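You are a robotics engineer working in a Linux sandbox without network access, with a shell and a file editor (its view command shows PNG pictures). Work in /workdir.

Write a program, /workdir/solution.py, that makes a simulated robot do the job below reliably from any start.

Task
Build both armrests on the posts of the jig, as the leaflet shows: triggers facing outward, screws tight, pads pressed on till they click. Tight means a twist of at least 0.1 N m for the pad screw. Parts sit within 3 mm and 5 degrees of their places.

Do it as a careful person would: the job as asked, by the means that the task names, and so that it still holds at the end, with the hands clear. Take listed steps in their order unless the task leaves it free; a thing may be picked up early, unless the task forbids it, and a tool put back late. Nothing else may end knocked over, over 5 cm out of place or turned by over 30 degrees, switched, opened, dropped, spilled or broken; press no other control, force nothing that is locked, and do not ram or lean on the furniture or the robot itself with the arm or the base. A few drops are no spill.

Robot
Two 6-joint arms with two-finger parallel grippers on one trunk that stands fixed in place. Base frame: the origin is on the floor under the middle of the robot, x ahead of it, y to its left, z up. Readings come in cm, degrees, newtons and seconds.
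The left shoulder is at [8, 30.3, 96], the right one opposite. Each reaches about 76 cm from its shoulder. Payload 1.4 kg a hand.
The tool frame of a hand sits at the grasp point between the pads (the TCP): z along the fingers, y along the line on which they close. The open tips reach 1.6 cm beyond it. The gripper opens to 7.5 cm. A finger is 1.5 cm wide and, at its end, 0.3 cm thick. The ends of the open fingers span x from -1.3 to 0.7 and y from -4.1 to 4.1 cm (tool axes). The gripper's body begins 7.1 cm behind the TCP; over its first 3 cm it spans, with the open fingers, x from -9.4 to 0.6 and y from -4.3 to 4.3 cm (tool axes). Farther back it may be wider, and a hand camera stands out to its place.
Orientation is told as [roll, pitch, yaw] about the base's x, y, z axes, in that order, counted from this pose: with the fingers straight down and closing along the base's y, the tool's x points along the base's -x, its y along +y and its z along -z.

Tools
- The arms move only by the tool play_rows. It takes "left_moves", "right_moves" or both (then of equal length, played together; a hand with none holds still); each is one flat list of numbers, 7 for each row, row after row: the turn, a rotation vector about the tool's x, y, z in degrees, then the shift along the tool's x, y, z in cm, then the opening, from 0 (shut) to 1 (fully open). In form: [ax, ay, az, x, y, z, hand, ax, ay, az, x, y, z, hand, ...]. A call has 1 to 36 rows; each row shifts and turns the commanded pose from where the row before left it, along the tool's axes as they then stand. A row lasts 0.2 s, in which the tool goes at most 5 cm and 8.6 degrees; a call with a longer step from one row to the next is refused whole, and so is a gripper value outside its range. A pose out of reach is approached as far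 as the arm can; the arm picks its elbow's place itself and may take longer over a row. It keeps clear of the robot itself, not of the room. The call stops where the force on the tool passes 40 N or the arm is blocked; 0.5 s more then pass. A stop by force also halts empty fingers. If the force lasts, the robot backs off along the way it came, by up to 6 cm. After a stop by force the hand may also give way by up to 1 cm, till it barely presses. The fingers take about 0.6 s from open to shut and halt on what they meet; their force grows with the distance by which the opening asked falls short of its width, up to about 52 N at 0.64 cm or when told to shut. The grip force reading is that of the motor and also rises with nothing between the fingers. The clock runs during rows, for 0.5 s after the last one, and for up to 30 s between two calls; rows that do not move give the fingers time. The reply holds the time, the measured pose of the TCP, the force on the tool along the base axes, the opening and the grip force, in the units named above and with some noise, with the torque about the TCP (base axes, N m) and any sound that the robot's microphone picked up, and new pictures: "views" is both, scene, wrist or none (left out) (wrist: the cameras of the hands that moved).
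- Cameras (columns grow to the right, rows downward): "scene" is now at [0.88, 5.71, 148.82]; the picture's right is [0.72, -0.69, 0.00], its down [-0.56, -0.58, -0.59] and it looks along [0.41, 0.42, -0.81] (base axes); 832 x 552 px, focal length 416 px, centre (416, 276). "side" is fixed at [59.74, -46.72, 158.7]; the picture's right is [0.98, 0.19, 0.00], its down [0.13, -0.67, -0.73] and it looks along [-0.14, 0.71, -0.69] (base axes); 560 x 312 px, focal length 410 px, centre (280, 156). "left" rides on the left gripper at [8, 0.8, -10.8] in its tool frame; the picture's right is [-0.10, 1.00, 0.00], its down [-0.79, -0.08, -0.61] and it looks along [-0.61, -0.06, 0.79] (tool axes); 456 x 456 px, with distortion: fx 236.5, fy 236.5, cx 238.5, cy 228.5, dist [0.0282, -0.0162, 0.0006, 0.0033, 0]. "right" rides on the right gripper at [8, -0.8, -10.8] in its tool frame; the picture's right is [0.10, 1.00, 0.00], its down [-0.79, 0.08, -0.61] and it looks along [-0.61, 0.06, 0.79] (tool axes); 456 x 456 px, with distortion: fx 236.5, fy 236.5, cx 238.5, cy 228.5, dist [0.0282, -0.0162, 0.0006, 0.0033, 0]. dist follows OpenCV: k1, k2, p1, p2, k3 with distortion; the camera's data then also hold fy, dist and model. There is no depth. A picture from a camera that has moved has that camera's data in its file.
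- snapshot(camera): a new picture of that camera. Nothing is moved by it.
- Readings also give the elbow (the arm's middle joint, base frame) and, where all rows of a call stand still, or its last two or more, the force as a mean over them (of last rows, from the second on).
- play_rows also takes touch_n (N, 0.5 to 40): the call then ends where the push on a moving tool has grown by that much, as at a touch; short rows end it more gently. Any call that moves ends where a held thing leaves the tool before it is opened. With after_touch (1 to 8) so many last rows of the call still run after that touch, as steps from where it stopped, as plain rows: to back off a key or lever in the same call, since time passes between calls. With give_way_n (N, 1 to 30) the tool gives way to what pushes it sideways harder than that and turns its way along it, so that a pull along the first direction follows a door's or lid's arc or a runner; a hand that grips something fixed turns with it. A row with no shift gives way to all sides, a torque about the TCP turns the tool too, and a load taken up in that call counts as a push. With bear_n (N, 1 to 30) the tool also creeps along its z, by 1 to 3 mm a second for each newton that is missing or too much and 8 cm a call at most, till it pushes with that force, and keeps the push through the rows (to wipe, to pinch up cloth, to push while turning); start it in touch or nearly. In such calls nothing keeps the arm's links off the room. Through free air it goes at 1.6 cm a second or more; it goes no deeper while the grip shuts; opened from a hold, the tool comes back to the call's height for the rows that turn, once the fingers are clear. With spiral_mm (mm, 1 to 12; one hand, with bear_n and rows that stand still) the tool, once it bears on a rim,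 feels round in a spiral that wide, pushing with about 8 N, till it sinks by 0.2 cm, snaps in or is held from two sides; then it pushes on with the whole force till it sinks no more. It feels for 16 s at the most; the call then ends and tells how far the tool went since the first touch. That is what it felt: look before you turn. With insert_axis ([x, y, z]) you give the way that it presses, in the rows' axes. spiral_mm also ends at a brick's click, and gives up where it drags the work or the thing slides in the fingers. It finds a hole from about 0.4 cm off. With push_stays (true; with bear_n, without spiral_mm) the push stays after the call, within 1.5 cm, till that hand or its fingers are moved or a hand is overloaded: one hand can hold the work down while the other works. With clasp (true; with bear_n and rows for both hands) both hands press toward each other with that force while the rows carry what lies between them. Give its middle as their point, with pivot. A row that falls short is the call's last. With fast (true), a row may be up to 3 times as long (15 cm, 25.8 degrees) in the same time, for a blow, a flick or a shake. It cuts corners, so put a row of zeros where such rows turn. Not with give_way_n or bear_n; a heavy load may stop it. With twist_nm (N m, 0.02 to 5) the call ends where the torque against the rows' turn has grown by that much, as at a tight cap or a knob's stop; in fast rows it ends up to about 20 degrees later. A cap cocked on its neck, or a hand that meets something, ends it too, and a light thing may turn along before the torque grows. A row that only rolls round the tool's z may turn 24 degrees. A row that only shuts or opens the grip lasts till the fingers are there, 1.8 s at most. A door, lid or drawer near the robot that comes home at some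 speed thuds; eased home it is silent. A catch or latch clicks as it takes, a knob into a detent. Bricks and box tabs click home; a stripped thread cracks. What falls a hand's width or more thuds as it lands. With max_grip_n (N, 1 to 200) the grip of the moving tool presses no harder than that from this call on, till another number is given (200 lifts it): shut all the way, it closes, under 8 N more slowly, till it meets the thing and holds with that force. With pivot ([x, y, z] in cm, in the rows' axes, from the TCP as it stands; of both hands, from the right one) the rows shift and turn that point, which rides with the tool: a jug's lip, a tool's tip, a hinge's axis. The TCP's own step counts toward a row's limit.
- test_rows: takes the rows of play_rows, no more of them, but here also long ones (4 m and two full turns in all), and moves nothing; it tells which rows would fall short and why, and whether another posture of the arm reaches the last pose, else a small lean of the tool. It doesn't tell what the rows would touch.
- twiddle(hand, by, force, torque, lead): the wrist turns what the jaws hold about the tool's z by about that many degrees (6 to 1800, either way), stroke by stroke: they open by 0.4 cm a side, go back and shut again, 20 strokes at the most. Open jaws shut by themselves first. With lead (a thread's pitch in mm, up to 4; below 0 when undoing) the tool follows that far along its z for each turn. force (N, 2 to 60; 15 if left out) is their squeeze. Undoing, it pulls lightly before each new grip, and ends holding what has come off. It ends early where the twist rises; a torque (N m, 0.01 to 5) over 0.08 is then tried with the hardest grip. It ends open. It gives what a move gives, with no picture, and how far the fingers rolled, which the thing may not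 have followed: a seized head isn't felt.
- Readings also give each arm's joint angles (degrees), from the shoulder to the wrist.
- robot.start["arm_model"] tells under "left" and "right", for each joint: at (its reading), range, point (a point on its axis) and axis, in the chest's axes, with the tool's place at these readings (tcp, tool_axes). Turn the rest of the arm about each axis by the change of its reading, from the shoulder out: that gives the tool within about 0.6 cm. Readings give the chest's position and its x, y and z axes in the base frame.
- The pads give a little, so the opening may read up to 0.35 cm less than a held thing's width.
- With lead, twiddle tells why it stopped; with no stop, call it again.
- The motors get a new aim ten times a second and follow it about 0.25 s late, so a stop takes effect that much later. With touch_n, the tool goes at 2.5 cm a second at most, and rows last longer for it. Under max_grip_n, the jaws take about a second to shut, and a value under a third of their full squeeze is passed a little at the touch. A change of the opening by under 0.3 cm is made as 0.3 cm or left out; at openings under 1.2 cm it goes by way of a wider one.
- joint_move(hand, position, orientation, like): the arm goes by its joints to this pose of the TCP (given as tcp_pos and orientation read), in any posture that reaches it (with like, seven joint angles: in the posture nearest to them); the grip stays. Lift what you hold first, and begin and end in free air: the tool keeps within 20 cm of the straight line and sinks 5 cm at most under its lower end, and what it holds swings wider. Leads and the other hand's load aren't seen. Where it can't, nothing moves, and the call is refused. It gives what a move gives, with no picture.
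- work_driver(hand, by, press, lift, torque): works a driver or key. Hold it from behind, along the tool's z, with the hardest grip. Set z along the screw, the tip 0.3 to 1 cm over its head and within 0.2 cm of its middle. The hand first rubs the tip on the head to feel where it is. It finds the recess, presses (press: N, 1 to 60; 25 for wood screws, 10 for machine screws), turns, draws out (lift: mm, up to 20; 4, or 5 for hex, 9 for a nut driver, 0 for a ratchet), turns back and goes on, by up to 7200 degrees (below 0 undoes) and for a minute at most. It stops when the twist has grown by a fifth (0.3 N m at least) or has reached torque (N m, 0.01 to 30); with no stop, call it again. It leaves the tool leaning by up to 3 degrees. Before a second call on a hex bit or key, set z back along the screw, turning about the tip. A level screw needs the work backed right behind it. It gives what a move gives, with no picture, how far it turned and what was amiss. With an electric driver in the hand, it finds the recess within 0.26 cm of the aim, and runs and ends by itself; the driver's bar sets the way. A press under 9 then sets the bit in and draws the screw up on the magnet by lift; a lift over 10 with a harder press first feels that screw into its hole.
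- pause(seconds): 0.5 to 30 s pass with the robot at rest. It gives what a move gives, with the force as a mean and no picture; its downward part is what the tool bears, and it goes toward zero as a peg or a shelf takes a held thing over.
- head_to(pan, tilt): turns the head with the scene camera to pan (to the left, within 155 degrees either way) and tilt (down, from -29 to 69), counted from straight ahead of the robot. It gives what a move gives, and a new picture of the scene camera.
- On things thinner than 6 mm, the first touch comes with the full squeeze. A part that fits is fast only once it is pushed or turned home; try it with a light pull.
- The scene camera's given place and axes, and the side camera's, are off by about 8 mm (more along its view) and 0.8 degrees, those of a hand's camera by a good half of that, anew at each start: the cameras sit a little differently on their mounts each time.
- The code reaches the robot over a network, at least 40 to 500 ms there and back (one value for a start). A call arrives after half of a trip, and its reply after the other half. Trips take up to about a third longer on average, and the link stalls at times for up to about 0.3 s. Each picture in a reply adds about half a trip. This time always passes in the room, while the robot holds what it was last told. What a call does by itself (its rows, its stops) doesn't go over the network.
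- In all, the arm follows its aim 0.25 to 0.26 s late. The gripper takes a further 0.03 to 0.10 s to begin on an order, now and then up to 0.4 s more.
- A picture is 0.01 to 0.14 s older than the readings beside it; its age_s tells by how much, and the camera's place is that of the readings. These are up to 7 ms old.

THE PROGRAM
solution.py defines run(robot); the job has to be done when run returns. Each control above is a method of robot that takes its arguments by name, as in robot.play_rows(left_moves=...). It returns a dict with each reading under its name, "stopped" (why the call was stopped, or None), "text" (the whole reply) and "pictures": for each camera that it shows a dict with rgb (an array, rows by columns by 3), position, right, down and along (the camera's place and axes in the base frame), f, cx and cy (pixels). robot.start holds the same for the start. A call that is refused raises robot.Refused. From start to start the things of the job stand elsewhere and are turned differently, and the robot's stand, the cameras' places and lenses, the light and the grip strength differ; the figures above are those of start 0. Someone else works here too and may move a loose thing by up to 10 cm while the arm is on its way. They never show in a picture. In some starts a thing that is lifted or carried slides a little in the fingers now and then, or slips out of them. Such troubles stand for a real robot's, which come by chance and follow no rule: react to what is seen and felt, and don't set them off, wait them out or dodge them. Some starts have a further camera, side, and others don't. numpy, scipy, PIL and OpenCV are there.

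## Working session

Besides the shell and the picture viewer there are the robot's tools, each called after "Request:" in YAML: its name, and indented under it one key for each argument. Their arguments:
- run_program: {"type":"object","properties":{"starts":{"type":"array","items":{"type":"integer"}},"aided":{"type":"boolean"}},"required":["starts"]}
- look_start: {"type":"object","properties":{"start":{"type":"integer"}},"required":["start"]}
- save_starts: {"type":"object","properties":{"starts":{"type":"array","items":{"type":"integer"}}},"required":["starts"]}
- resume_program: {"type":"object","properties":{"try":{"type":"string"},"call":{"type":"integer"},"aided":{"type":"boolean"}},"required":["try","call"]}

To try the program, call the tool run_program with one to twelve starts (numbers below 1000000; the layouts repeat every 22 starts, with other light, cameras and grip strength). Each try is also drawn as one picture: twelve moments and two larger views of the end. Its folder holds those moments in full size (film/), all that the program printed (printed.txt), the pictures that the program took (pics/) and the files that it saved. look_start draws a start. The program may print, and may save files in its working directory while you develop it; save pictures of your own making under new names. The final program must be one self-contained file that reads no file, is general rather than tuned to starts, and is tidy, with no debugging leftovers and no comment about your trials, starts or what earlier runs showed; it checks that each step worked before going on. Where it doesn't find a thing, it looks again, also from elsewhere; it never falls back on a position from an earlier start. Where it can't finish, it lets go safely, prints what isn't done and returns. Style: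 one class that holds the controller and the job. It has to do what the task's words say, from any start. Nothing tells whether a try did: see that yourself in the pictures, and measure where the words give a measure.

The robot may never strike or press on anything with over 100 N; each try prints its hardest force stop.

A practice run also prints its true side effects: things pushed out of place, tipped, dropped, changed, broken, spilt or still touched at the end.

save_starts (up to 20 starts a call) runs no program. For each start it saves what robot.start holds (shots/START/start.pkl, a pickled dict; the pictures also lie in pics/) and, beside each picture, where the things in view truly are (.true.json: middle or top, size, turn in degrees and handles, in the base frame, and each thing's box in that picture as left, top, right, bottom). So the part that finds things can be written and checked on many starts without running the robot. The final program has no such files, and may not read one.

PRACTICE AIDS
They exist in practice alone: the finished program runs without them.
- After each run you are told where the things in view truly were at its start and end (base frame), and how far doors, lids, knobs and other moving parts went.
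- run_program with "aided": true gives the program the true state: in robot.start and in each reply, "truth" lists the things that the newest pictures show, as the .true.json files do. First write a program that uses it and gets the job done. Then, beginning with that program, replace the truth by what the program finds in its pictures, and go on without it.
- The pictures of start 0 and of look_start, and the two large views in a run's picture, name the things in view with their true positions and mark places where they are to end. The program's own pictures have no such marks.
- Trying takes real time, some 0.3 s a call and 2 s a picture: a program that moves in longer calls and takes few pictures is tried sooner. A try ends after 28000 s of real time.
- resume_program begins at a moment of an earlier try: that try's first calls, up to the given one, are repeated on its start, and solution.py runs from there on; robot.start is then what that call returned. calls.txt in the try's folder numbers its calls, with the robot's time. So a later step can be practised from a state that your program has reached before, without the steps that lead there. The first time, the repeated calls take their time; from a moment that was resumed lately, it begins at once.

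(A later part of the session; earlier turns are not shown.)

```bash
cd /workdir && cat src/a_geo.py src/b1_shapes.py
```

```text
import itertools

import cv2
import numpy as np
from scipy.optimize import least_squares
from scipy.spatial import ConvexHull
from scipy.spatial.transform import Rotation


class Record:
    """Named values; two records are equal only if they are the same one."""

    def __init__(self, **values):
        vars(self).update(values)


# ---------------------------------------------------------------- poses (cm, degrees, 4 x 4 matrices)

X, Y, Z = range(3)
TABLE = 74.0


def rot(axis, degrees):
    a = np.radians(np.asarray(degrees, float))
    pose = np.zeros(a.shape + (4, 4)) + np.eye(4)
    i, j = (axis + 1) % 3, (axis + 2) % 3
    pose[..., i, i] = pose[..., j, j] = np.cos(a)
    pose[..., j, i], pose[..., i, j] = np.sin(a), -np.sin(a)
    return pose


def shift(x=0.0, y=0.0, z=0.0):
    p = np.stack(np.broadcast_arrays(x, y, z), -1)
    pose = np.zeros(p.shape[:-1] + (4, 4)) + np.eye(4)
    pose[..., :3, 3] = p
    return pose


def flat(x, y, yaw, z=TABLE):
    return shift(x, y, z) @ rot(Z, yaw)


def inv(pose):
    return np.linalg.inv(pose)


def apply(pose, points):
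    points = np.asarray(points, float)
    if points.ndim == 1:
        return pose[..., :3, :3] @ points + pose[..., :3, 3]
    return points @ np.swapaxes(pose[..., :3, :3], -1, -2) + pose[..., None, :3, 3]


def from_step(step):
    """The pose of six numbers: a shift and a rotation vector."""
    pose = shift(*step[:3])
    pose[:3, :3] = cv2.Rodrigues(np.radians(step[3:]))[0]
    return pose


def to_step(pose):
    return np.concatenate([pose[..., :3, 3], Rotation.from_matrix(pose[..., :3, :3]).as_rotvec(degrees=True)], -1)


def yaw_of(pose):
    return np.degrees(np.arctan2(pose[..., 1, 0], pose[..., 0, 0]))


def norm(v):
    return np.linalg.norm(v, axis=-1)


def first(entry):
    return entry[0]


def unit(v):
    return v / (norm(v)[..., None] + 1e-12)


# ---------------------------------------------------------------- the arms

SIDES = {'left': 1, 'right': -1}
LIMITS = np.array([[-140, 165], [-85, 115], [16, 172], [-85, 85], [5, 175], [-115, 115]], float)
FINGERS_DOWN = np.diag([-1.0, 1.0, -1.0, 1.0])
FULL_OPENING = 7.5
STIFFNESS = np.radians([80, 80, 80, 10, 10, 10])
PARKED = np.array([-115, 12, 72, 62, 90, 0.0])
BACKLASH = np.array([0.14, 0.02, 0, 0, 0.01, 0.05])
SHOULDER_SAG = np.array([0, 0, -0.15, 0, -0.55, 0])
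VIEW_NOISE = [0.06, 0.06, 0.06, 0.14, 0.14, 0.14]
# Place of the jig, then for each arm: joint offsets, shoulder pose, camera mount, backlash of the first joint.
CALIBRATION_DOUBT = np.r_[2, 2, 1, np.tile([1.5, 0.5, 0.7, 2.7, 1.7, 2, 0.2, 0.2, 0.3, 0.4, 0.4, 0.05,
                                            0.06, 0.04, 0.04, 0.1, 0.18, 0.1, 0.07], 2)]
HAND_DOUBT = [0.12, 0.12, 0.12, 0.25, 0.25, 0.25]
GRIP_DOUBT = [0.15, 0.06, 0.15, 2.5, 3, 2.5]
SEAT_DOUBT = [0.05, 0.05, 0.05, 0.4, 0.4, 0.4]
NUDGES = np.vstack([np.zeros(6), 0.01 * np.eye(6)])
FRICTION_PLAY = np.array([0.22, 0.1, 0.28, 0.35, 0.3, 0.3])
FRICTION_BY_REACH = np.array([0, 0.016, 0, 0, 0, 0])
WRIST = np.arange(6) > 2
TREMOR = [1.0, 0.9, 0.8, 0.65, 0.5, 0.4, 0, 0]


def link_poses(arm, q):
    """Poses of upper arm, forearm, wrist and tool for joint angles q (..., 6)."""
    side, q = arm.side, np.moveaxis(np.asarray(q, float), -1, 0)
    upper = arm.base @ rot(Z, -side * q[0]) @ shift(x=2) @ rot(Y, q[1])
    fore = upper @ shift(z=26.4) @ rot(Y, q[2])
    wrist = fore @ shift(-6, 0, 24.5) @ rot(Y, q[3])
    tool = wrist @ shift(z=7.4) @ rot(X, side * (90 - q[4])) @ rot(Z, -side * q[5]) @ shift(4.4, 0, 16.63)
    return upper, fore, wrist, tool


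def forward(arm, q):
    return link_poses(arm, q)[3]


def inverse(arm, tool):
    """Joint angles for tool poses (..., 4, 4); nan where the arm is too short."""
    side, tool = arm.side, inv(arm.base) @ tool
    wrist = apply(tool, [-4.4, 0, -16.63])
    heading = np.degrees(np.arctan2(wrist[..., 1], wrist[..., 0]))
    local = rot(Z, -heading) @ tool
    pitch = np.degrees(np.arctan2(local[..., 0, 2], local[..., 2, 2])) % 360
    lean = -np.degrees(np.arcsin(np.clip(local[..., 1, 2], -1, 1)))
    roll = yaw_of(rot(X, -lean) @ rot(Y, -pitch) @ local)
    out = np.hypot(wrist[..., 0], wrist[..., 1]) - 2 - 7.4 * np.sin(np.radians(pitch))
    up = wrist[..., 2] - 7.4 * np.cos(np.radians(pitch))
    upper, fore = 26.4, np.hypot(6, 24.5)
    cosine = (out ** 2 + up ** 2 - upper ** 2 - fore ** 2) / (2 * upper * fore)
    bend = np.arccos(np.where(abs(cosine) <= 1, cosine, np.nan))
    shoulder = np.degrees(np.arctan2(out, up) - np.arctan2(fore * np.sin(bend), upper + fore * np.cos(bend)))
    elbow = np.degrees(bend + np.arctan2(6, 24.5))
    return np.stack([-side * heading, shoulder, elbow, pitch - shoulder - elbow, 90 - side * lean, -side * roll], -1)


def joint_torques(arm, q, point, force):
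    """Torques (N m) at the joints from a force at a point of the tool."""
    spots = apply(forward(arm, q + NUDGES), point)
    return (spots[1:] - spots[0]) @ force / np.radians(1)


def joint_room(q):
    """Degrees left to the nearest joint limit or to the straight elbow; negative if out of reach."""
    room = np.minimum(q - LIMITS[:, 0], LIMITS[:, 1] - q) - [0, 0, 8, 0, 0, 0]
    return np.nan_to_num(room.min(-1), nan=-99)


def beads(a, b, count, radius):
    return np.c_[np.linspace(a, b, count), np.full(count, radius)]


def finger_beads():
    """Points on one shut finger; its thickness grows along y."""
    levels = [1.55, 1.1, 0.6, 0, -0.9, -1.8, -3.3, -4.5, -5.1, -6.6]
    backs = [-0.45, -0.85, -1.25, -1.75, -2.5, -3.3, -5, -7, -9.4, -9.4]
    thick = [0.3, 0.37, 0.45, 0.55, 0.8, 1.1, 1.55, 2.0, 2.2, 2.2]
    return np.vstack([beads([0.65, y, z], [back, y, z], int(2 + (0.65 - back) / 2.2), 0)
                      for z, back, t in zip(levels, backs, thick) for y in (0, t)])


FINGER = finger_beads()
PALM = np.vstack([beads([x, -3.4, -7.9], [x, 3.4, -7.9], 4, 1.1) for x in (-0.3, -3, -5.8, -8.6)] + [
    beads([-4.4, 0, -11], [-4.4, 0, -17.5], 3, 3.4), beads([-8.4, -1, -10], [-8.4, 1, -10], 2, 1.5),
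    beads([0, 0, -12.1], [6, 0, -12.1], 4, 1.0), beads([8.7, -0.6, -12], [8.7, 0.6, -12], 2, 1.9)])
ARM = [beads([0, 0, 8], [0, 0, 26.4], 4, 4.8), beads([-5, 0, 4], [-6, 0, 24.5], 5, 4.2),
       beads([0, 0, 4], [0, 0, 7.4], 2, 4.2)]


def hand_beads(opening):
    finger = FINGER + [0, opening / 2, 0, 0]
    return np.vstack([finger, finger * [1, -1, 1, 1], PALM])


def place_beads(pose, spheres):
    centres = apply(pose, spheres[:, :3])
    return np.concatenate([centres, np.broadcast_to(spheres[:, 3:], centres.shape[:-1] + (1,))], -1)


def box_gap(spheres, frames, halves):
    """Least gap between spheres (..., n, 4) and boxes, given by inverse poses and half sizes."""
    gap = np.full(spheres.shape[:-2], 99.0)
    low, high = spheres.reshape(-1, 4).min(0), spheres.reshape(-1, 4).max(0)
    for frame, half in zip(frames, halves):
        centre = -frame[:3, 3] @ frame[:3, :3]
        reach = half @ abs(frame[:3, :3]) + high[3] + 4
        if (centre + reach > low[:3]).all() and (centre - reach < high[:3]).all():
            d = abs(spheres[..., :3] @ frame[:3, :3].T + frame[:3, 3]) - half
            gap = np.minimum(gap, (norm(np.maximum(d, 0)) + np.minimum(d.max(-1), 0) - spheres[..., 3]).min(-1))
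    return gap


def pinch(x, y, low, heading, tilt):
    """A tool pose with a level closing line, the fingertips over (x, y) and their lowest corner at low."""
    pose = rot(Z, heading) @ rot(Y, -tilt) @ FINGERS_DOWN
    middle = apply(pose, [0.1, 0, 1.1])
    lowest = apply(pose, [[0.65, 0, 1.55], [-0.45, 0, 1.55]])[:, 2].min()
    return shift(x - middle[0], y - middle[1], low - lowest) @ pose


# ---------------------------------------------------------------- what the arms must keep clear of

# Boxes (x0, x1, y0, y1, z0, z1) in the frame of each kind of thing.
BOXES = {
    'jig': [(-6, 6, -12.5, 12.5, 0, 1.5), (-4, 4, -1.2, 1.2, 0, 2.7), (-2.2, 2.2, -7.9, 7.9, 0, 2),
            (-1.8, 1.8, 6.1, 7.9, 0, 9.5), (-1.8, 1.8, -7.9, -6.1, 0, 9.5), (-14, -11, -8, 8, 0, 1.55)],
    'column': [(-1.6, 1.6, -2.5, 2.5, 0, 6), (-1.9, 1.9, -4.8, 4.8, 6, 8.4)],
    'trigger': [(-2.45, 2.45, -1.2, 1.2, 0, 1.55)],
    'spring': [(-0.55, 0.55, -0.55, 0.55, 0, 1.9)],
    'plate': [(-2, 2, -7, 7, 0, 0.2), (-2, -1.75, -7, 7, 0, 1.1), (1.75, 2, -7, 7, 0, 1.1)],
    'screw': [(-0.5, 0.5, -0.5, 0.5, 0, 0.4), (-0.27, 0.27, -0.27, 0.27, -1.4, 0)],
    'pad': [(-2.8, 2.8, -10, 10, 0, 2.8)],
    'driver': [(-2.1, 2.1, -2.1, 2.1, 11.4, 22), (-3, 1.4, -1.4, 1.4, 8.6, 11.4), (-0.3, 0.3, -0.3, 0.3, 0, 8.6)],
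    'holder': [(-3.3, 3.7, -13.7, 5.2, 0, 7.1), (-1.7, 1.7, -10.2, -6.8, 7.1, 19.8)],
    'block': [(-1, 1, -1, 1, -1, 1)],
}


# In the frame of the jig: where parts may lie, and the leaflet, the wall and the next bench.
WORKING_AREA = np.array([[-40, -52], [22, 56]])
SURROUNDINGS = [(16, 40, -8, 45, 0, 28), (25, 40, -100, 100, 0, 60), (-60, 40, 58, 100, 0, 24)]
FINGERTIPS = [0.1, 0, 1.1]
SEARCH = [(0, 0)] * 3 + [(r * np.cos(a), r * np.sin(a)) for r, a in zip(0.04 * np.sqrt(np.arange(2, 16)), 2.4 * np.arange(14))]
DRIVER_STOWED = shift(z=0.6)


def box_beads(boxes, spacing=1.2):
    points = []
    for box in np.reshape(boxes, (-1, 3, 2)):
        axes = [np.linspace(a, b, int(2 + (b - a) / spacing)) for a, b in box]
        grid = np.array(list(itertools.product(*axes)))
        points.append(grid[((grid == box[:, 0]) | (grid == box[:, 1])).sum(1) >= 2])
    points = np.vstack(points)
    return np.c_[points, np.zeros(len(points))]


class Trouble(Exception):
    """A step did not work."""


SCREW_LYING = shift(z=0.48) @ rot(Y, 78)

# The ways in which a part can lie on the table, the usual one first, and the turn after which it looks the same.
RESTS = {
    'column': [(np.eye(4), 180)],
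    'trigger': [(np.eye(4), 180)],
    'spring': [(np.eye(4), 1)],
    'plate': [(np.eye(4), 180)],
    'screw': [(shift(x=0.4) @ SCREW_LYING, 360), (shift(z=0.44) @ rot(Y, 180), 1)],
    'pad': [(np.eye(4), 180)],
}


def facts(count, middle, marks, entry, mouth=None, stand=0, aim=0.05, turn=1.2, weight=0, squeeze=30, distance=19):
    """What is known of a kind of part.

    marks: the points that must come to their places, the leading one first
    entry, mouth, stand: heights over its seat at which it can first touch, meets its hole, and comes to rest
    aim, turn: how truly it has to be held there (cm, degrees)
    weight, squeeze: in newtons
    distance: from how far a hand's camera sees it best"""
    mouth = mouth or entry
    return Record(**locals())


PARTS = {
    'column': facts(2, [0, 0, 5], [[0, 0, 0], [0, 0, 3]], 6.0, aim=0.07, weight=0.8, squeeze=200, distance=25),
    'trigger': facts(2, [0, 0, 0.7], [[-1.35, 0, 0], [-2.4, 0, 0], [0.5, 0, 0]], 1.62, aim=0.045, turn=0.8),
    'spring': facts(2, [0, 0, 0.9], [[0, 0, 0], [0, 0, 0.5]], 1.03, turn=5, squeeze=20),
    'plate': facts(2, [0, 0, 0.3], [[0, 0, 0.2], [0, 3.6, 0.2], [0, -3.6, 0.2]], 0.77, turn=0.5, weight=0.6, squeeze=40, distance=22),
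    'screw': facts(4, [0, 0, -0.4], [[0, 0, -1.4], [0, 0, -0.8]], 1.4, 1.17, 0.68, turn=5, distance=18),
    'pad': facts(2, [0, 0, 1.3], [[0, 0, 0], [0, 7, 0], [0, -7, 0]], 1.2, aim=0.06, turn=0.5, weight=1.0, squeeze=40, distance=28),
    'driver': facts(1, [0, 0, 15], [[0, 0, 0], [0, 0, 4]], 6.5, turn=3, weight=4.0, squeeze=200, distance=26),
}


def grasp_set(kind):
    """Tool poses in the frame of a part, with the width that the fingers meet, a cost, and how far over its seat they let go."""
    tilts = np.arange(-32, 51, 4.0)
    if kind == 'column':
        found = [(pinch(0, y, 6.3, heading, tilt), 3.8, 0.2 * (y * heading > 0), 0)
                 for y in (-2, 2) for heading in (90, -90) for tilt in tilts]
    elif kind == 'trigger':
        found = [(pinch(0, 0, 0.6, heading, tilt), 4.9, 0, 1.15) for heading in (90, -90) for tilt in tilts]
    elif kind == 'spring':
        found = [(pinch(0, 0, 1.1, heading, tilt), 1.2, 0, 0.4) for heading in range(0, 360, 15) for tilt in tilts[::2]]
    elif kind == 'plate':
        found = [(pinch(0, y, 0.2, heading, tilt), 4.0, 0.3 * abs(y), 0)
                 for y in (-2, 0, 2) for heading in (90, -90) for tilt in tilts]
    elif kind == 'pad':
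        found = [(pinch(0, y, 0.8, heading, tilt), 5.6, 0.3 * abs(y), 0)
                 for y in (-3, 0, 3) for heading in (90, -90) for tilt in tilts]
    elif kind == 'screw':
        head = apply(SCREW_LYING, [0, 0, 0.16])[0]
        found = [(inv(SCREW_LYING) @ pinch(head + 0.1 * np.cos(np.radians(heading)) * np.sin(np.radians(tilt)), 0, 0.06, heading, tilt), 0.95, 0, 0.78)
                 for heading in (0, 180) for tilt in np.arange(-48, 43, 3.0)]
    else:
        found = [(pinch(0, 0, low, 0, tilt), 4.2, 0.2 * (low - 11.2) + 0.03 * abs(tilt - 52), 0)
                 for low in (11.7, 13.7) for tilt in np.arange(44, 77, 4.0)]
    poses, widths, costs, releases = map(np.array, zip(*found))
    return Record(poses=poses, widths=widths, costs=costs, releases=releases)
```

```bash
cd /workdir && cat src/f_job.py
```

```text
    # ------------------------------------------------------------ handling parts

    def find(self, kind):
        """A loose part of this kind, just seen from close by."""
        for attempt in range(8):
            if not self.loose(kind):
                self.survey()
            if self.loose(kind):
                guess = max(self.loose(kind), key=lambda thing: thing.score)
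                place = apply(guess.pose, PARTS[kind].middle)
                place[2] = place_beads(guess.pose, box_beads(BOXES[kind]))[:, 2].max() + 0.1
                view = self.examine(place, PARTS[kind].distance)
                seen = [thing for thing in self.loose(kind) if getattr(thing, 'view', None) is view]
                if seen:
                    return min(seen, key=lambda thing: norm(thing.pose[:3, 3] - place))
                if guess in self.things:
                    self.things.remove(guess)
        raise Trouble('no %s was found' % kind)

    def pick(self, thing, move):
        arm, kind = move.arm, thing.kind
        self.park(self.other(arm))
        above = inverse(arm, shift(z=4) @ thing.pose @ move.grasp)
        arm.opening = next((opening for opening in (7.5, 6, 4.5, 3) if opening > move.width + 0.9
                            and self.clearance(arm, above, opening) > 1), move.width + 0.9)
        view = self.go_and_look(arm, above)
        part = resting(kind, thing.pose, 0.3, 3)
        others = [t for t in self.things if t is not thing] + [part]
        thing.view.hand.step = np.zeros(6)
        seen, share = fit([(thing.view, part), (view, part)], others, (4, 3, 2, 2), 4)[1]
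        self.note('pre-grasp', seen, share, part.parent.step, view.hand.step, pictures=[(thing.view, [part]), (view, [part])])
        if share < 0.5:
            raise Trouble('the %s is no longer where it was' % kind)
        thing.pose = world(part)
        self.trust(arm, view.hand)
        goal = thing.pose @ move.grasp
        self.jaws(arm, move.width + 0.9)
        self.line(arm, shift(z=0.6) @ goal)
        self.settle(arm, goal, FINGERTIPS, -0.12, 0.12, 0.08)
        miss = to_step(inv(self.tool(arm)) @ goal)
        self.jaws(arm, 0, PARTS[kind].squeeze)
        arm.held, arm.grip, arm.grip_width = thing, from_step(miss * [1, 0, 1, 0, 1, 0]) @ inv(move.grasp), move.width
        self.note('gripped', miss, arm.width, self.reply[arm.name + '_grasp_force'])
        self.line(arm, shift(z=4) @ goal, learn=0)
        self.check_grip(arm)

    def check_grip(self, arm):
        if abs(arm.width - arm.grip_width + 0.1) > 0.4:
            raise Trouble('the %s is not in the fingers' % arm.held.kind)

    def release(self, arm, way):
        """Open the fingers a little and draw the hand back."""
        arm.held = None
        self.jaws(arm, arm.width + 0.9)
        self.line(arm, shift(*way) @ self.tool(arm), learn=0, hold=2)

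    def put_down(self, arm, pose):
        goal = pose @ inv(arm.grip)
        self.travel(arm, shift(z=3) @ goal)
        self.line(arm, shift(z=0.4) @ goal)
        self.settle(arm, goal, FINGERTIPS, 0.1, 0.5, 0.2)
        height = apply(self.tool(arm), FINGERTIPS)[2] - apply(goal, FINGERTIPS)[2]
        self.probe(arm, FINGERTIPS, height + 0.1, height - 0.2)
        arm.held.pose = pose
        self.release(arm, [0, 0, 4])

    def post_observer(self, arm, part):
        """Bring the other hand's camera to where it best adds to what this hand's camera tells of a part."""
        observer, marks = self.other(arm), np.array(PARTS[part.kind].marks)
        observer.opening = FULL_OPENING
        hands, parts = self.robot_bodies()
        parts = [piece for piece in parts if hands[arm.name] in lineage(piece)]

        def telling(viewer, q):
            camera = body('block', forward(viewer, q) @ viewer.mount)
            blockers = [piece for piece in parts if piece.kind != 'camera' or viewer is observer]
            return information(Record(**{**vars(viewer.lens), 'camera': camera, 'robot_parts': blockers}), part, self.things)

        def doubt(q):
            covariance = np.linalg.inv(own + telling(observer, q))
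            levers = np.vstack([np.c_[np.eye(3), np.radians(np.cross(np.eye(3), mark)).T] for mark in marks])
            return np.diag(levers @ covariance @ levers.T) @ np.tile([1, 1, 0.3], len(marks))

        own = telling(arm, self.joints(arm)) + np.diag(np.array([0.3, 0.3, 0.3, 4, 4, 4]) ** -2.0)
        for near, far in ((13, 22), (20, 34)):
            options, rays = self.viewpoints(observer, apply(world(part), marks.mean(0)), near, far, clear=False)
            options = options[unit(rays)[:, 2] > 0.2]
            if len(options) > 3:
                self.travel(observer, min(options[:70], key=doubt))
                return

    def measure(self, arm, host):
        """Find from both hands' cameras how the held part sits in the fingers, and where the hand is against the host."""
        views = self.views(arm, self.other(arm))
        hand = views[0].hand
        held = loosened(arm.held.kind, arm.grip, GRIP_DOUBT, shift(0.1, 0, 1.1), hand)
        fixed = [thing for thing in self.things if not thing.loose and thing.kind in ('jig', 'column', 'trigger', 'plate')]
        bodies = [thing if thing is self.jig else loosened(thing.kind, thing.pose, SEAT_DOUBT, thing.pose @ shift(*PARTS[thing.kind].middle))
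                  for thing in fixed]
        fingers = [part for part in views[1].robot_parts if part.kind == 'finger' and part.parent is hand]
        others = bodies + [held] + [thing for thing in self.things if thing not in fixed + [arm.held]]
        scene = [(view, item) for view in views for item in bodies] + [(views[1], finger) for finger in fingers]
        fit(scene, others, (4, 3), 2)
        results = fit([(view, held) for view in views] + scene, others, (5, 4, 3, 3, 2, 2), 3)
        self.note('measured', results[:2], held.parent.step, hand.step, views[1].hand.step, bodies[fixed.index(host)].parent and bodies[fixed.index(host)].parent.step,
                  pictures=[(view, bodies + [held] + fingers) for view in views])
        for thing, item in zip(fixed, bodies):
            thing.pose = world(item)
        arm.grip = inv(world(hand)) @ world(held)
        for view in views:
            self.trust(view.arm, view.hand)
        arm.held.pose = world(held)

    def miss(self, arm, seat):
        """Where the leading point of the held part is, counted from its place."""
        mark = PARTS[arm.held.kind].marks[0]
        return apply(inv(seat.host.pose) @ self.tool(arm) @ arm.grip, mark) - apply(seat.offset, mark)

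    def over(self, arm, seat, height, aside=(0, 0)):
        """The tool pose that holds the part over its seat."""
        return seat.host.pose @ shift(*aside, height) @ seat.offset @ inv(arm.grip)

    def tip(self, arm):
        return apply(arm.grip, PARTS[arm.held.kind].marks[0])

    def hover(self, arm, seat, height, aside=(0, 0), highest=0.7, lowest=0.12):
        """Bring the held part, by eye, to where a dip of the shoulder lands it at this height over its seat."""
        part = PARTS[arm.held.kind]
        for _ in range(4):
            self.settle(arm, self.over(arm, seat, height, aside), self.tip(arm), lowest, highest, part.aim, 4, part.turn)
            self.measure(arm, seat.host)
            self.note('hover', self.miss(arm, seat), to_step(inv(seat.host.pose @ seat.offset) @ arm.held.pose)[3:])
            if self.settle(arm, self.over(arm, seat, height, aside), self.tip(arm), lowest - 0.07, highest + 0.2, 1.25 * part.aim, 0, 1.5 * part.turn):
                return

    def enter(self, arm, seat):
        """Feel the held part into the mouth of its seat."""
        part = PARTS[arm.held.kind]
        self.travel(arm, self.over(arm, seat, part.entry + 1.5))
        self.check_grip(arm)
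        self.post_observer(arm, arm.held)
        self.measure(arm, seat.host)
        self.line(arm, self.over(arm, seat, part.entry + 0.7))
        for aside in SEARCH:
            self.hover(arm, seat, part.mouth, aside, 0.7 + part.entry - part.mouth, 0.12 + part.entry - part.mouth)
            height = self.miss(arm, seat)[2]
            self.probe(arm, self.tip(arm), height - part.mouth + 0.33, height - part.entry - 0.1)
            self.note('probed', self.miss(arm, seat))
            if self.miss(arm, seat)[2] < part.mouth - 0.16:
                return
            self.hoist(arm, self.tip(arm), part.entry + 0.45 - self.miss(arm, seat)[2])
        raise Trouble('the %s does not go in' % arm.held.kind)

    def insert(self, arm, move):
        thing, seat = arm.held, move.seat
        self.enter(arm, seat)
        if thing.kind == 'column':
            for _ in range(12):
                height = self.miss(arm, seat)[2]
                self.line(arm, self.over(arm, seat, max(height - 1, -0.2)), step=0.3, learn=0.3 * (height > 1), push=(self.tip(arm), [0, 0, -0.5]))
                if self.miss(arm, seat)[2] > height - 0.05:
                    break
        elif thing.kind == 'plate':
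            for _ in range(4):
                self.hoist(arm, self.tip(arm), 0.3 - self.miss(arm, seat)[2])
                self.hover(arm, seat, 0, highest=0.5)
                self.probe(arm, self.tip(arm), self.miss(arm, seat)[2] + 0.05, self.miss(arm, seat)[2] - 0.2)
                self.measure(arm, seat.host)
                self.note('laid', self.misfit(thing, seat))
                if self.misfit(thing, seat)[0] < 0.08:
                    break
        elif self.miss(arm, seat)[2] > move.release + 0.1:
            self.probe(arm, self.tip(arm), self.miss(arm, seat)[2] - move.release, 0)
        self.note('down', self.miss(arm, seat))
        self.checkpoint('held')
        self.release(arm, [0, 0, 3.5])
        thing.pose, thing.loose = seat.host.pose @ shift(z=PARTS[thing.kind].stand) @ seat.offset, False

    def misfit(self, thing, seat):
        """How far the marks of a part lie beside their places at the most, and how far over them."""
        marks = PARTS[thing.kind].marks
        misses = apply(inv(seat.host.pose) @ thing.pose, marks) - apply(seat.offset, marks)
        return np.array([norm(misses[:, :2]).max(), misses[:, 2].max()])

    def inspect(self, thing, arm):
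        """How far a part lies from where it belongs, and how well it is seen there."""
        views = self.views(arm, self.other(arm))
        part = loosened(thing.kind, thing.pose, [0.3, 0.3, 0.5, 4, 4, 4], thing.pose @ shift(*PARTS[thing.kind].middle))
        fixed = [t for t in self.things if not t.loose and t.kind in ('jig', 'column', 'trigger', 'plate') and t is not thing]
        others = [part] + [t for t in self.things if t is not thing]
        results = fit([(view, item) for item in [part] + fixed for view in views], others, (5, 4, 3, 2, 2), 3)
        self.note('inspected', results[:2], part.parent.step, pictures=[(view, [part]) for view in views])
        thing.pose = world(part)
        return part.parent.step

    def mount(self, kind, seats):
        """Bring a loose part of this kind to one of the seats; returns the part and its seat."""
        for attempt in range(4):
            thing = self.find(kind)
            move = self.choose_move(thing, seats)
            self.note('move', kind, move.arm.name, move.cost, move.seat is not None, inverse(move.arm, thing.pose @ move.grasp), inverse(move.arm, move.target @ move.grasp))
            self.pick(thing, move)
            if move.seat is None:
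                self.put_down(move.arm, move.target)
                continue
            self.insert(move.arm, move)
            self.inspect(thing, move.arm)
            return thing, move.seat
        raise Trouble('a %s could not be mounted' % kind)

    def seats(self, kind, post):
        if kind == 'column':
            offsets = [shift(0, 7 * post.side, 3.5) @ rot(Z, 90 * post.side)]
        elif kind == 'trigger':
            offsets = [shift(1.35, 0, 6.85)]
        elif kind == 'spring':
            offsets = [shift(z=7.35)]
        elif kind == 'plate':
            offsets = [shift(z=8.4) @ rot(Z, yaw) for yaw in (0, 180)]
        elif kind == 'screw':
            offsets = [shift(0, post.hole, 8.6) @ rot(Z, yaw) for yaw in range(0, 360, 10)]
        else:
            offsets = [shift(z=8.6) @ rot(Z, yaw) for yaw in (0, 180)]
        return [Record(post=post, host=self.jig if kind == 'column' else post.parts['column'], offset=offset) for offset in offsets]
```

```bash
cd /workdir && cat src/c_motion.py src/e_plan.py
```

```text
class ArmrestBuilder:
    def __init__(self, robot):
        self.robot = robot
        self.random = np.random.default_rng(0)
        self.reply = robot.start
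        self.things = []
        self.arms = {name: Record(name=name, side=side, nominal=Record(side=side, base=shift(6, 30 * side, 96)),
                                  base=shift(6, 30 * side, 96), offset=np.zeros(6), backlash=BACKLASH,
                                  slack=np.zeros(6), load=np.zeros(6), friction=np.ones(6), read=None, held=None, grip=None,
                                  opening=min(robot.start[name + '_opening'], FULL_OPENING))
                     for name, side in SIDES.items()}
        self.take_readings(robot.start)
        for arm in self.arms.values():
            arm.aim, arm.usual_base = arm.read.copy(), arm.base
            arm.lens = make_view(robot.start['pictures'][arm.name], None, [])
            arm.mount = arm.given_mount = inv(arm.read_pose) @ picture_pose(robot.start['pictures'][arm.name])

    # ------------------------------------------------------------ readings

    def call(self, control, **arguments):
        reply = getattr(self.robot, control)(**arguments)
        if 'left_tcp_pos' in reply:
            self.take_readings(reply)
        return reply

    def take_readings(self, reply):
        self.reply = reply
        for arm in self.arms.values():
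            roll, pitch, yaw = reply[arm.name + '_orientation']
            arm.read_pose = shift(*reply[arm.name + '_tcp_pos']) @ rot(Z, yaw) @ rot(Y, pitch) @ rot(X, roll) @ FINGERS_DOWN
            coarse = np.delete(reply[arm.name + '_joint angles'], 2)
            weights = np.array([6, 6, 6, 1, 1, 1])
            misses = to_step(inv(forward(arm.nominal, coarse + NUDGES)) @ arm.read_pose) * weights
            slope = (misses[0] - misses[1:]).T / NUDGES.max()
            read = coarse + np.linalg.solve(slope.T @ slope + np.eye(6), slope.T @ misses[0])
            if arm.read is not None:
                arm.slack = np.clip(arm.slack - (read - arm.read), -arm.backlash, arm.backlash)
            arm.read = read
            arm.width = reply[arm.name + '_opening']
            if arm.held:
                arm.held.pose = self.tool(arm) @ arm.grip

    def joints(self, arm):
        return arm.read + arm.offset + arm.slack

    def tool(self, arm):
        return forward(arm, self.joints(arm))

    def other(self, arm):
        return self.arms['right' if arm.name == 'left' else 'left']

    # ------------------------------------------------------------ collisions

    def obstacles(self, ignore=()):
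        frames, halves = [], []
        for thing in self.things:
            if not any(thing is t for t in ignore):
                for box in np.reshape(getattr(thing, 'boxes', None) or BOXES[thing.kind], (-1, 3, 2)):
                    frames.append(inv(thing.pose @ shift(*box.mean(1))))
                    halves.append((box[:, 1] - box[:, 0]) / 2)
        return frames, halves

    def body(self, arm, q, opening):
        """Spheres on the hand, and spheres on the links of the arm."""
        poses = link_poses(arm, q)
        links = np.concatenate([place_beads(pose, spheres) for pose, spheres in zip(poses, ARM)], -2)
        return place_beads(poses[3], hand_beads(opening)), links

    def clearance(self, arm, q, opening=None, ignore=(), table=True, load=True, partner=True):
        """Gap between the arm at joint angles q (..., 6) and everything else."""
        hand, links = self.body(arm, q, arm.width if opening is None else opening)
        if arm.held and load:
            hand = np.concatenate([hand, place_beads(forward(arm, q) @ arm.grip, box_beads(BOXES[arm.held.kind]))], -2)
        spheres = np.concatenate([hand, links], -2)
        gap = box_gap(spheres, *self.obstacles([arm.held, *ignore]))
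        bulky = spheres if table else spheres[..., 2 * len(FINGER):2 * len(FINGER) + len(PALM), :]
        gap = np.minimum(gap, (bulky[..., 2] - bulky[..., 3]).min(-1) - TABLE)
        gap = np.minimum(gap, box_gap(hand, [shift(4, 0, -60)], [np.array([18, 38, 41])]))
        if partner:
            theirs = self.outline(self.other(arm), self.joints(self.other(arm)))
            ours = self.outline(arm, q)[..., None, :]
            gap = np.minimum(gap, (norm(ours[..., :3] - theirs[:, :3]) - ours[..., 3] - theirs[:, 3]).min((-1, -2)))
        return gap

    def outline(self, arm, q):
        """A few large spheres round a whole arm, to keep the two arms apart."""
        poses = link_poses(arm, q)
        hand = np.array([[0, 0, 0, 3], [-1.5, 0, -3.5, 4.5], [-2, 0, -7, 6], [-7, 0, -7, 6], [-4.4, 0, -13, 4.5],
                         [3, 0, -12, 2.5], [8.7, 0, -12, 3]])
        return np.concatenate([place_beads(pose, spheres) for pose, spheres in zip(poses, ARM + [hand])], -2)

    # ------------------------------------------------------------ moving

    def play(self, arm, aims, hold=0, **options):
        """Send commanded joint angles to the arm as rows; returns the last reply."""
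        rows, last = [], arm.aim
        for aim in aims:
            for count in itertools.count(1):
                poses = forward(arm.nominal, np.linspace(last, aim, count + 1))
                steps = to_step(inv(poses[:-1]) @ poses[1:])
                if norm(steps[:, :3]).max() < 4.8 and norm(steps[:, 3:]).max() < 8.4:
                    break
            rows += [[*step[3:], *step[:3]] for step in steps]
            last = aim
        rows += [[0] * 6] * hold
        for first in range(0, len(rows), 36):
            moves = [float(v) for row in rows[first:first + 36] for v in (*row, arm.opening / FULL_OPENING)]
            extra = {k: v for k, v in options.items() if k != 'views' or first + 36 >= len(rows)}
            reply = self.call('play_rows', **{arm.name + '_moves': moves}, **extra)
            if reply['stopped'] or 'out of reach' in reply['text']:
                arm.aim, arm.load = arm.read.copy(), np.zeros(6)
                reply['stopped'] = reply['stopped'] or 'out of reach'
                return reply
        arm.aim = np.array(last)
        return reply

    def lead(self, arm, q, point, force):
        """How far the command has to lie beyond the joints for a point of the tool to exert a force."""
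        return joint_torques(arm, q, point, force) / STIFFNESS

    def drive(self, arm, path, learn=0.8, shake=True, push=None, widen=0.5, **options):
        """Move through true joint angles. The large joints are led by their friction; a slight tremor frees the wrist of its own.

        Push is a point of the tool and the force that it is to exert."""
        aims, last, way, shaken = [], self.joints(arm), np.zeros(6), WRIST & shake
        rest = arm.read + np.clip(arm.aim - arm.load - arm.read, -0.5, 0.5)
        for q in path:
            moving = (abs(q - last) > 0.03) | shaken
            way, last = np.where(moving, np.copysign(1, q - last), way), np.where(moving, q, last)
            arm.load = self.lead(arm, last, *push) if push else np.zeros(6)
            if arm.held:
                part = PARTS[arm.held.kind]
                arm.load += self.lead(arm, last, apply(arm.grip, part.middle), [0, 0, part.weight])
            friction = arm.friction * (FRICTION_PLAY + FRICTION_BY_REACH * norm((forward(arm, last) - arm.base)[:2, 3]))
            slack_aim = np.where(way == 0, rest, last - arm.offset + way * arm.backlash) + arm.load
            aims.append(slack_aim + way * friction * ~shaken)
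        aims += [aims[-1]] * 2 + [slack_aim] * (len(TREMOR) - 3 if shake else 1)
        sizes = [0.75] * (len(aims) - len(TREMOR)) + TREMOR
        reply = self.play(arm, [aim + (-1) ** k * sizes[k] * shaken for k, aim in enumerate(aims)], **options)
        arm.last_move = Record(way=way * (not reply['stopped']), goal=last, friction=friction)
        self.learn(arm, learn, widen)
        return reply

    def learn(self, arm, share=0.8, widen=0.5):
        """Make up for a share of the last move's miss from now on; widen is the part of it that is put down to friction."""
        move = arm.last_move
        short = share * move.way * (move.goal - self.joints(arm))
        wider = np.clip(arm.friction * (1 + widen * ~WRIST * short / move.friction), 0.7, 1.4) / arm.friction
        arm.friction = arm.friction * wider
        arm.aim = arm.aim - move.way * (short - (wider - 1) * move.friction)

    def line_joints(self, arm, goal, start=None, step=1.0):
        start = self.tool(arm) if start is None else start
        turn = to_step(inv(start) @ goal)
        count = int(1 + max(norm(turn[:3]) / step, norm(turn[3:]) / (3 * step)))
        return inverse(arm, np.array([start @ from_step(turn * k / count) for k in range(1, count + 1)]))

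    def line(self, arm, goal, step=1.0, **options):
        path = self.line_joints(arm, goal, step=step)
        if joint_room(path).min() < -3:
            raise Trouble('a straight move is out of reach')
        return self.drive(arm, path, **options)

    def route(self, arm, goal):
        """Joint angles of a free way to goal, from two trees that grow toward each other."""
        start = self.joints(arm)
        opening = max(arm.opening, arm.width)
        ends = self.clearance(arm, np.array([start, goal]), opening)

        def free(a, b):
            q = np.linspace(a, b, int(2 + abs(b - a) @ [0.8, 0.8, 0.6, 0.3, 0.25, 0.15] / 1.5))
            tips = forward(arm, np.vstack([q, start, goal]))[:, :3, 3]
            need = np.minimum(ends[0] - 0.1 + 0.25 * norm(tips[:-2] - tips[-2]), ends[1] - 0.1 + 0.25 * norm(tips[:-2] - tips[-1]))
            return (self.clearance(arm, q, opening) >= np.minimum(need, 2.5)).all()

        def raised(q):
            for rise in ([0, -6, -2, 4, 0, 0], [0, -12, 2, 6, 0, 0], [0, -22, 10, 10, 0, 0]):
                yield np.clip(q + rise, LIMITS[:, 0], LIMITS[:, 1])

        if free(start, goal):
            return [goal]
        for a, b in zip(raised(start), raised(goal)):
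            if free(start, a) and free(a, b) and free(b, goal):
                return [a, b, goal]
        trees = [[[start]], [[goal]]]
        for attempt in range(600):
            near, far = trees[attempt % 2], trees[1 - attempt % 2]
            wish = start + (goal - start) * self.random.random() + self.random.normal([0, -10, 0, 0, 0, 0], [15, 20, 20, 25, 20, 30])
            branch = min(near, key=lambda way: norm(way[-1] - wish))
            node = branch[-1] + (wish - branch[-1]) * min(1, self.random.uniform(8, 45) / norm(wish - branch[-1]))
            if joint_room(node) > 0 and free(branch[-1], node):
                near.append(branch + [node])
                facing = min(far, key=lambda way: norm(way[-1] - node))
                if free(node, facing[-1]):
                    way = (near[-1] + facing[::-1])[::-1 if attempt % 2 else 1]
                    k = 0
                    while k < len(way) - 2:
                        if free(way[k], way[k + 2]):
                            del way[k + 1]
                        else:
                            k += 1
                    return way[1:]
        raise Trouble('no free way for the %s arm' % arm.name)

    def travel(self, arm, goal, **options):
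        """Go through free air to joint angles or to a tool pose."""
        arm.base = arm.usual_base
        goal = inverse(arm, goal) if goal.ndim == 2 else goal
        if joint_room(goal) < -3:
            raise Trouble('a pose is out of reach')
        way = self.route(arm, goal)
        before = way[-2] if len(way) > 1 else self.joints(arm)
        ease = goal + (before - goal) * min(1, 2 / (norm(before - goal) + 1e-6))
        reply = self.drive(arm, way[:-1] + [ease, goal], learn=1, shake=False, widen=0, **options)
        if reply['stopped']:
            raise Trouble('the %s arm was stopped: %s' % (arm.name, reply['stopped']))
        return reply

    def shoulder_arc(self, arm, point):
        """The way that a point of the tool goes for each degree of the shoulder joint."""
        spots = apply(forward(arm, self.joints(arm) + NUDGES[[0, 2]]), point)
        return (spots[1] - spots[0]) / NUDGES.max()

    def settle(self, arm, goal, point, low, high, tolerance=0.05, tries=10, turn=1.2):
        """Hold a point of the tool between two heights over its place at the goal pose, so that the shoulder joint alone lowers it there."""
        arc = self.shoulder_arc(arm, point)
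        wanted = apply(goal, point) + (low + high) / 2 * arc / arc[2]
        tolerances = np.array([tolerance, tolerance, (high - low) / 2, 1.2, 1.2, turn])

        def error(q):
            pose = forward(arm, q)
            miss = wanted - apply(pose, point)
            lean = Rotation.from_matrix(goal[:3, :3] @ pose[:3, :3].T).as_rotvec(degrees=True)
            return np.r_[miss[:2] - miss[2] * arc[:2] / arc[2], miss[2], lean] / tolerances

        for _ in range(tries):
            q = self.joints(arm)
            miss = error(q)
            self.note('  settle', miss * tolerances, q)
            if abs(miss).max() < 1:
                return True
            slope = np.array([miss - error(q + nudge) for nudge in NUDGES[1:]]).T / NUDGES.max()
            for large in ([], [0], [2], [0, 2], [1], [0, 1], [1, 2], [0, 1, 2]):
                used, change = large + [3, 4, 5], np.zeros(6)
                change[used] = np.linalg.solve(slope[:, used].T @ slope[:, used] + 0.05 * np.eye(len(used)), slope[:, used].T @ miss)
                if abs(miss - slope @ change).max() < (0.5 if large else 0.9):
                    break
            self.drive(arm, [q + change])
        return abs(error(self.joints(arm))).max() < 1

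    def dip(self, arm, point, depth):
        """Lower a point of the tool with the shoulder joint alone; returns how far it went."""
        before, turn = apply(self.tool(arm), point)[2], -depth / self.shoulder_arc(arm, point)[2]
        self.drive(arm, self.joints(arm) + np.outer([0.33, 0.67, 1], [0, turn, 0, 0, 0, 0]), learn=0, shake=False)
        return before - apply(self.tool(arm), point)[2]

    def probe(self, arm, point, depth, clear):
        """Lower a point of the tool by depth, or till it rests on something and the wrist yields. The first part of the way is clear."""
        sunk, extra, wrist = 0, 0, arm.read[3]
        for _ in range(7):
            sunk += self.dip(arm, point, depth - sunk + extra)
            self.note('  probe', depth, sunk, extra, arm.read[3] - wrist, arm.friction[1])
            if extra == 0 and not clear < sunk < depth:
                self.learn(arm)
            else:
                extra += 0.2
            if sunk > depth - 0.1 or extra > 0.9 or sunk > clear and abs(arm.read[3] - wrist) > 0.22:
                return

    def hoist(self, arm, point, height):
        for _ in range(5):
            if height > 0.12:
                height += self.dip(arm, point, -height)
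                self.learn(arm)

    def jaws(self, arm, opening, force=200, **options):
        """Open or shut the fingers with the joints at rest."""
        arm.opening = float(np.clip(opening, 0, FULL_OPENING))
        return self.play(arm, [arm.aim], hold=2, max_grip_n=force, **options)


    # ------------------------------------------------------------ choosing grasps

    def grasp_costs(self, arm, thing, poses, grasps, rise, lifts=0):
        """The cost of each grasp (columns) with the thing at each pose (rows); infinite where it is impossible."""
        tools = shift(z=lifts + 0 * grasps.widths) @ (poses[:, None] @ grasps.poses)
        low, high = inverse(arm, tools), inverse(arm, shift(z=rise) @ tools)
        room = np.minimum(joint_room(low), joint_room(high))
        costs = np.full(room.shape, np.inf)
        for width in set(grasps.widths):
            rows, columns = np.nonzero((room > 0) & (grasps.widths == width))
            for k in range(0, len(rows), 150):
                at = rows[k:k + 150], columns[k:k + 150]
                gap = self.clearance(arm, low[at], width + 0.9, [thing], table=False, load=False, partner=False)
                tips = apply(tools[at], FINGER[:, :3])[..., 2].min(-1) - TABLE
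                tilt = np.degrees(np.arccos(-tools[at][:, 2, 2]))
                cost = (0.08 * np.maximum(12 - room[at], 0) + 1.5 * np.maximum(0.9 - gap, 0)
                        + 0.04 * np.maximum(62 - high[at][:, 2], 0) + 0.02 * np.maximum(tilt - 25, 0) + 0.003 * abs(low[at][:, 5]))
                costs[at] = np.where((gap > 0.12) & (tips > 0.03), cost, np.inf)
        return costs

    def staging_poses(self, thing):
        """Poses on free parts of the table where a thing can be put down to be gripped anew."""
        rest = RESTS[thing.kind][0][0]
        yaws = [0] if thing.kind == 'spring' else np.arange(0, 360, 15 if thing.kind == 'screw' else 30)
        spheres, boxes = box_beads(BOXES[thing.kind]), self.obstacles([thing])
        spots = []
        for x, y in itertools.product(np.arange(-32, -4, 4), np.arange(-28, 29, 4)):
            spot = apply(self.jig.pose, [x, y, 0])
            poses = flat(spot[0], spot[1], np.array(yaws)) @ rest
            gaps = box_gap(place_beads(poses, spheres), *boxes)
            if spot[0] > 26 and gaps.max() > 2.5:
                spots.append((min(gaps.mean(), 5), spot, poses[gaps > 2.5]))
        chosen = []
        for _, spot, poses in sorted(spots, key=first, reverse=True):
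            if all(norm(spot - taken) > 7 for taken, _ in chosen):
                chosen.append((spot, poses))
        return np.concatenate([poses for _, poses in chosen])

    def choose_move(self, thing, seats):
        """The first carry of the cheapest way to one of the seats: arm, grasp, and the seat or a pose on the table."""
        grasps, arms = grasp_set(thing.kind), list(self.arms.values())

        def table(poses, *rise):
            return np.hstack([self.grasp_costs(arm, thing, poses, grasps, *rise) + grasps.costs / 2 for arm in arms])

        targets = [seat.host.pose @ seat.offset for seat in seats]
        picks, puts = table(thing.pose[None], 4)[0], table(np.array(targets), PARTS[thing.kind].entry + 1.5, grasps.releases)
        options = picks + 2 * puts
        if options.min() > 2 * puts.min() + 3:
            stages = self.staging_poses(thing)
            staged = table(stages, 4)
            onward = (staged + 2 * puts.min(0)).min(1)
            onward = np.minimum(onward, 3 + (staged + (staged + onward[:, None]).min(0)).min(1))
            options = np.vstack([options, picks + staged + onward[:, None] + 3])
            targets += list(stages)
        if not np.isfinite(options.min()):
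            raise Trouble('no grasp brings the %s to its place' % thing.kind)
        target, column = np.unravel_index(options.argmin(), options.shape)
        arm, k = divmod(column, len(grasps.poses))
        return Record(arm=arms[arm], grasp=grasps.poses[k], width=grasps.widths[k], release=grasps.releases[k],
                      target=targets[target], seat=seats[target] if target < len(seats) else None, cost=options.min())
```

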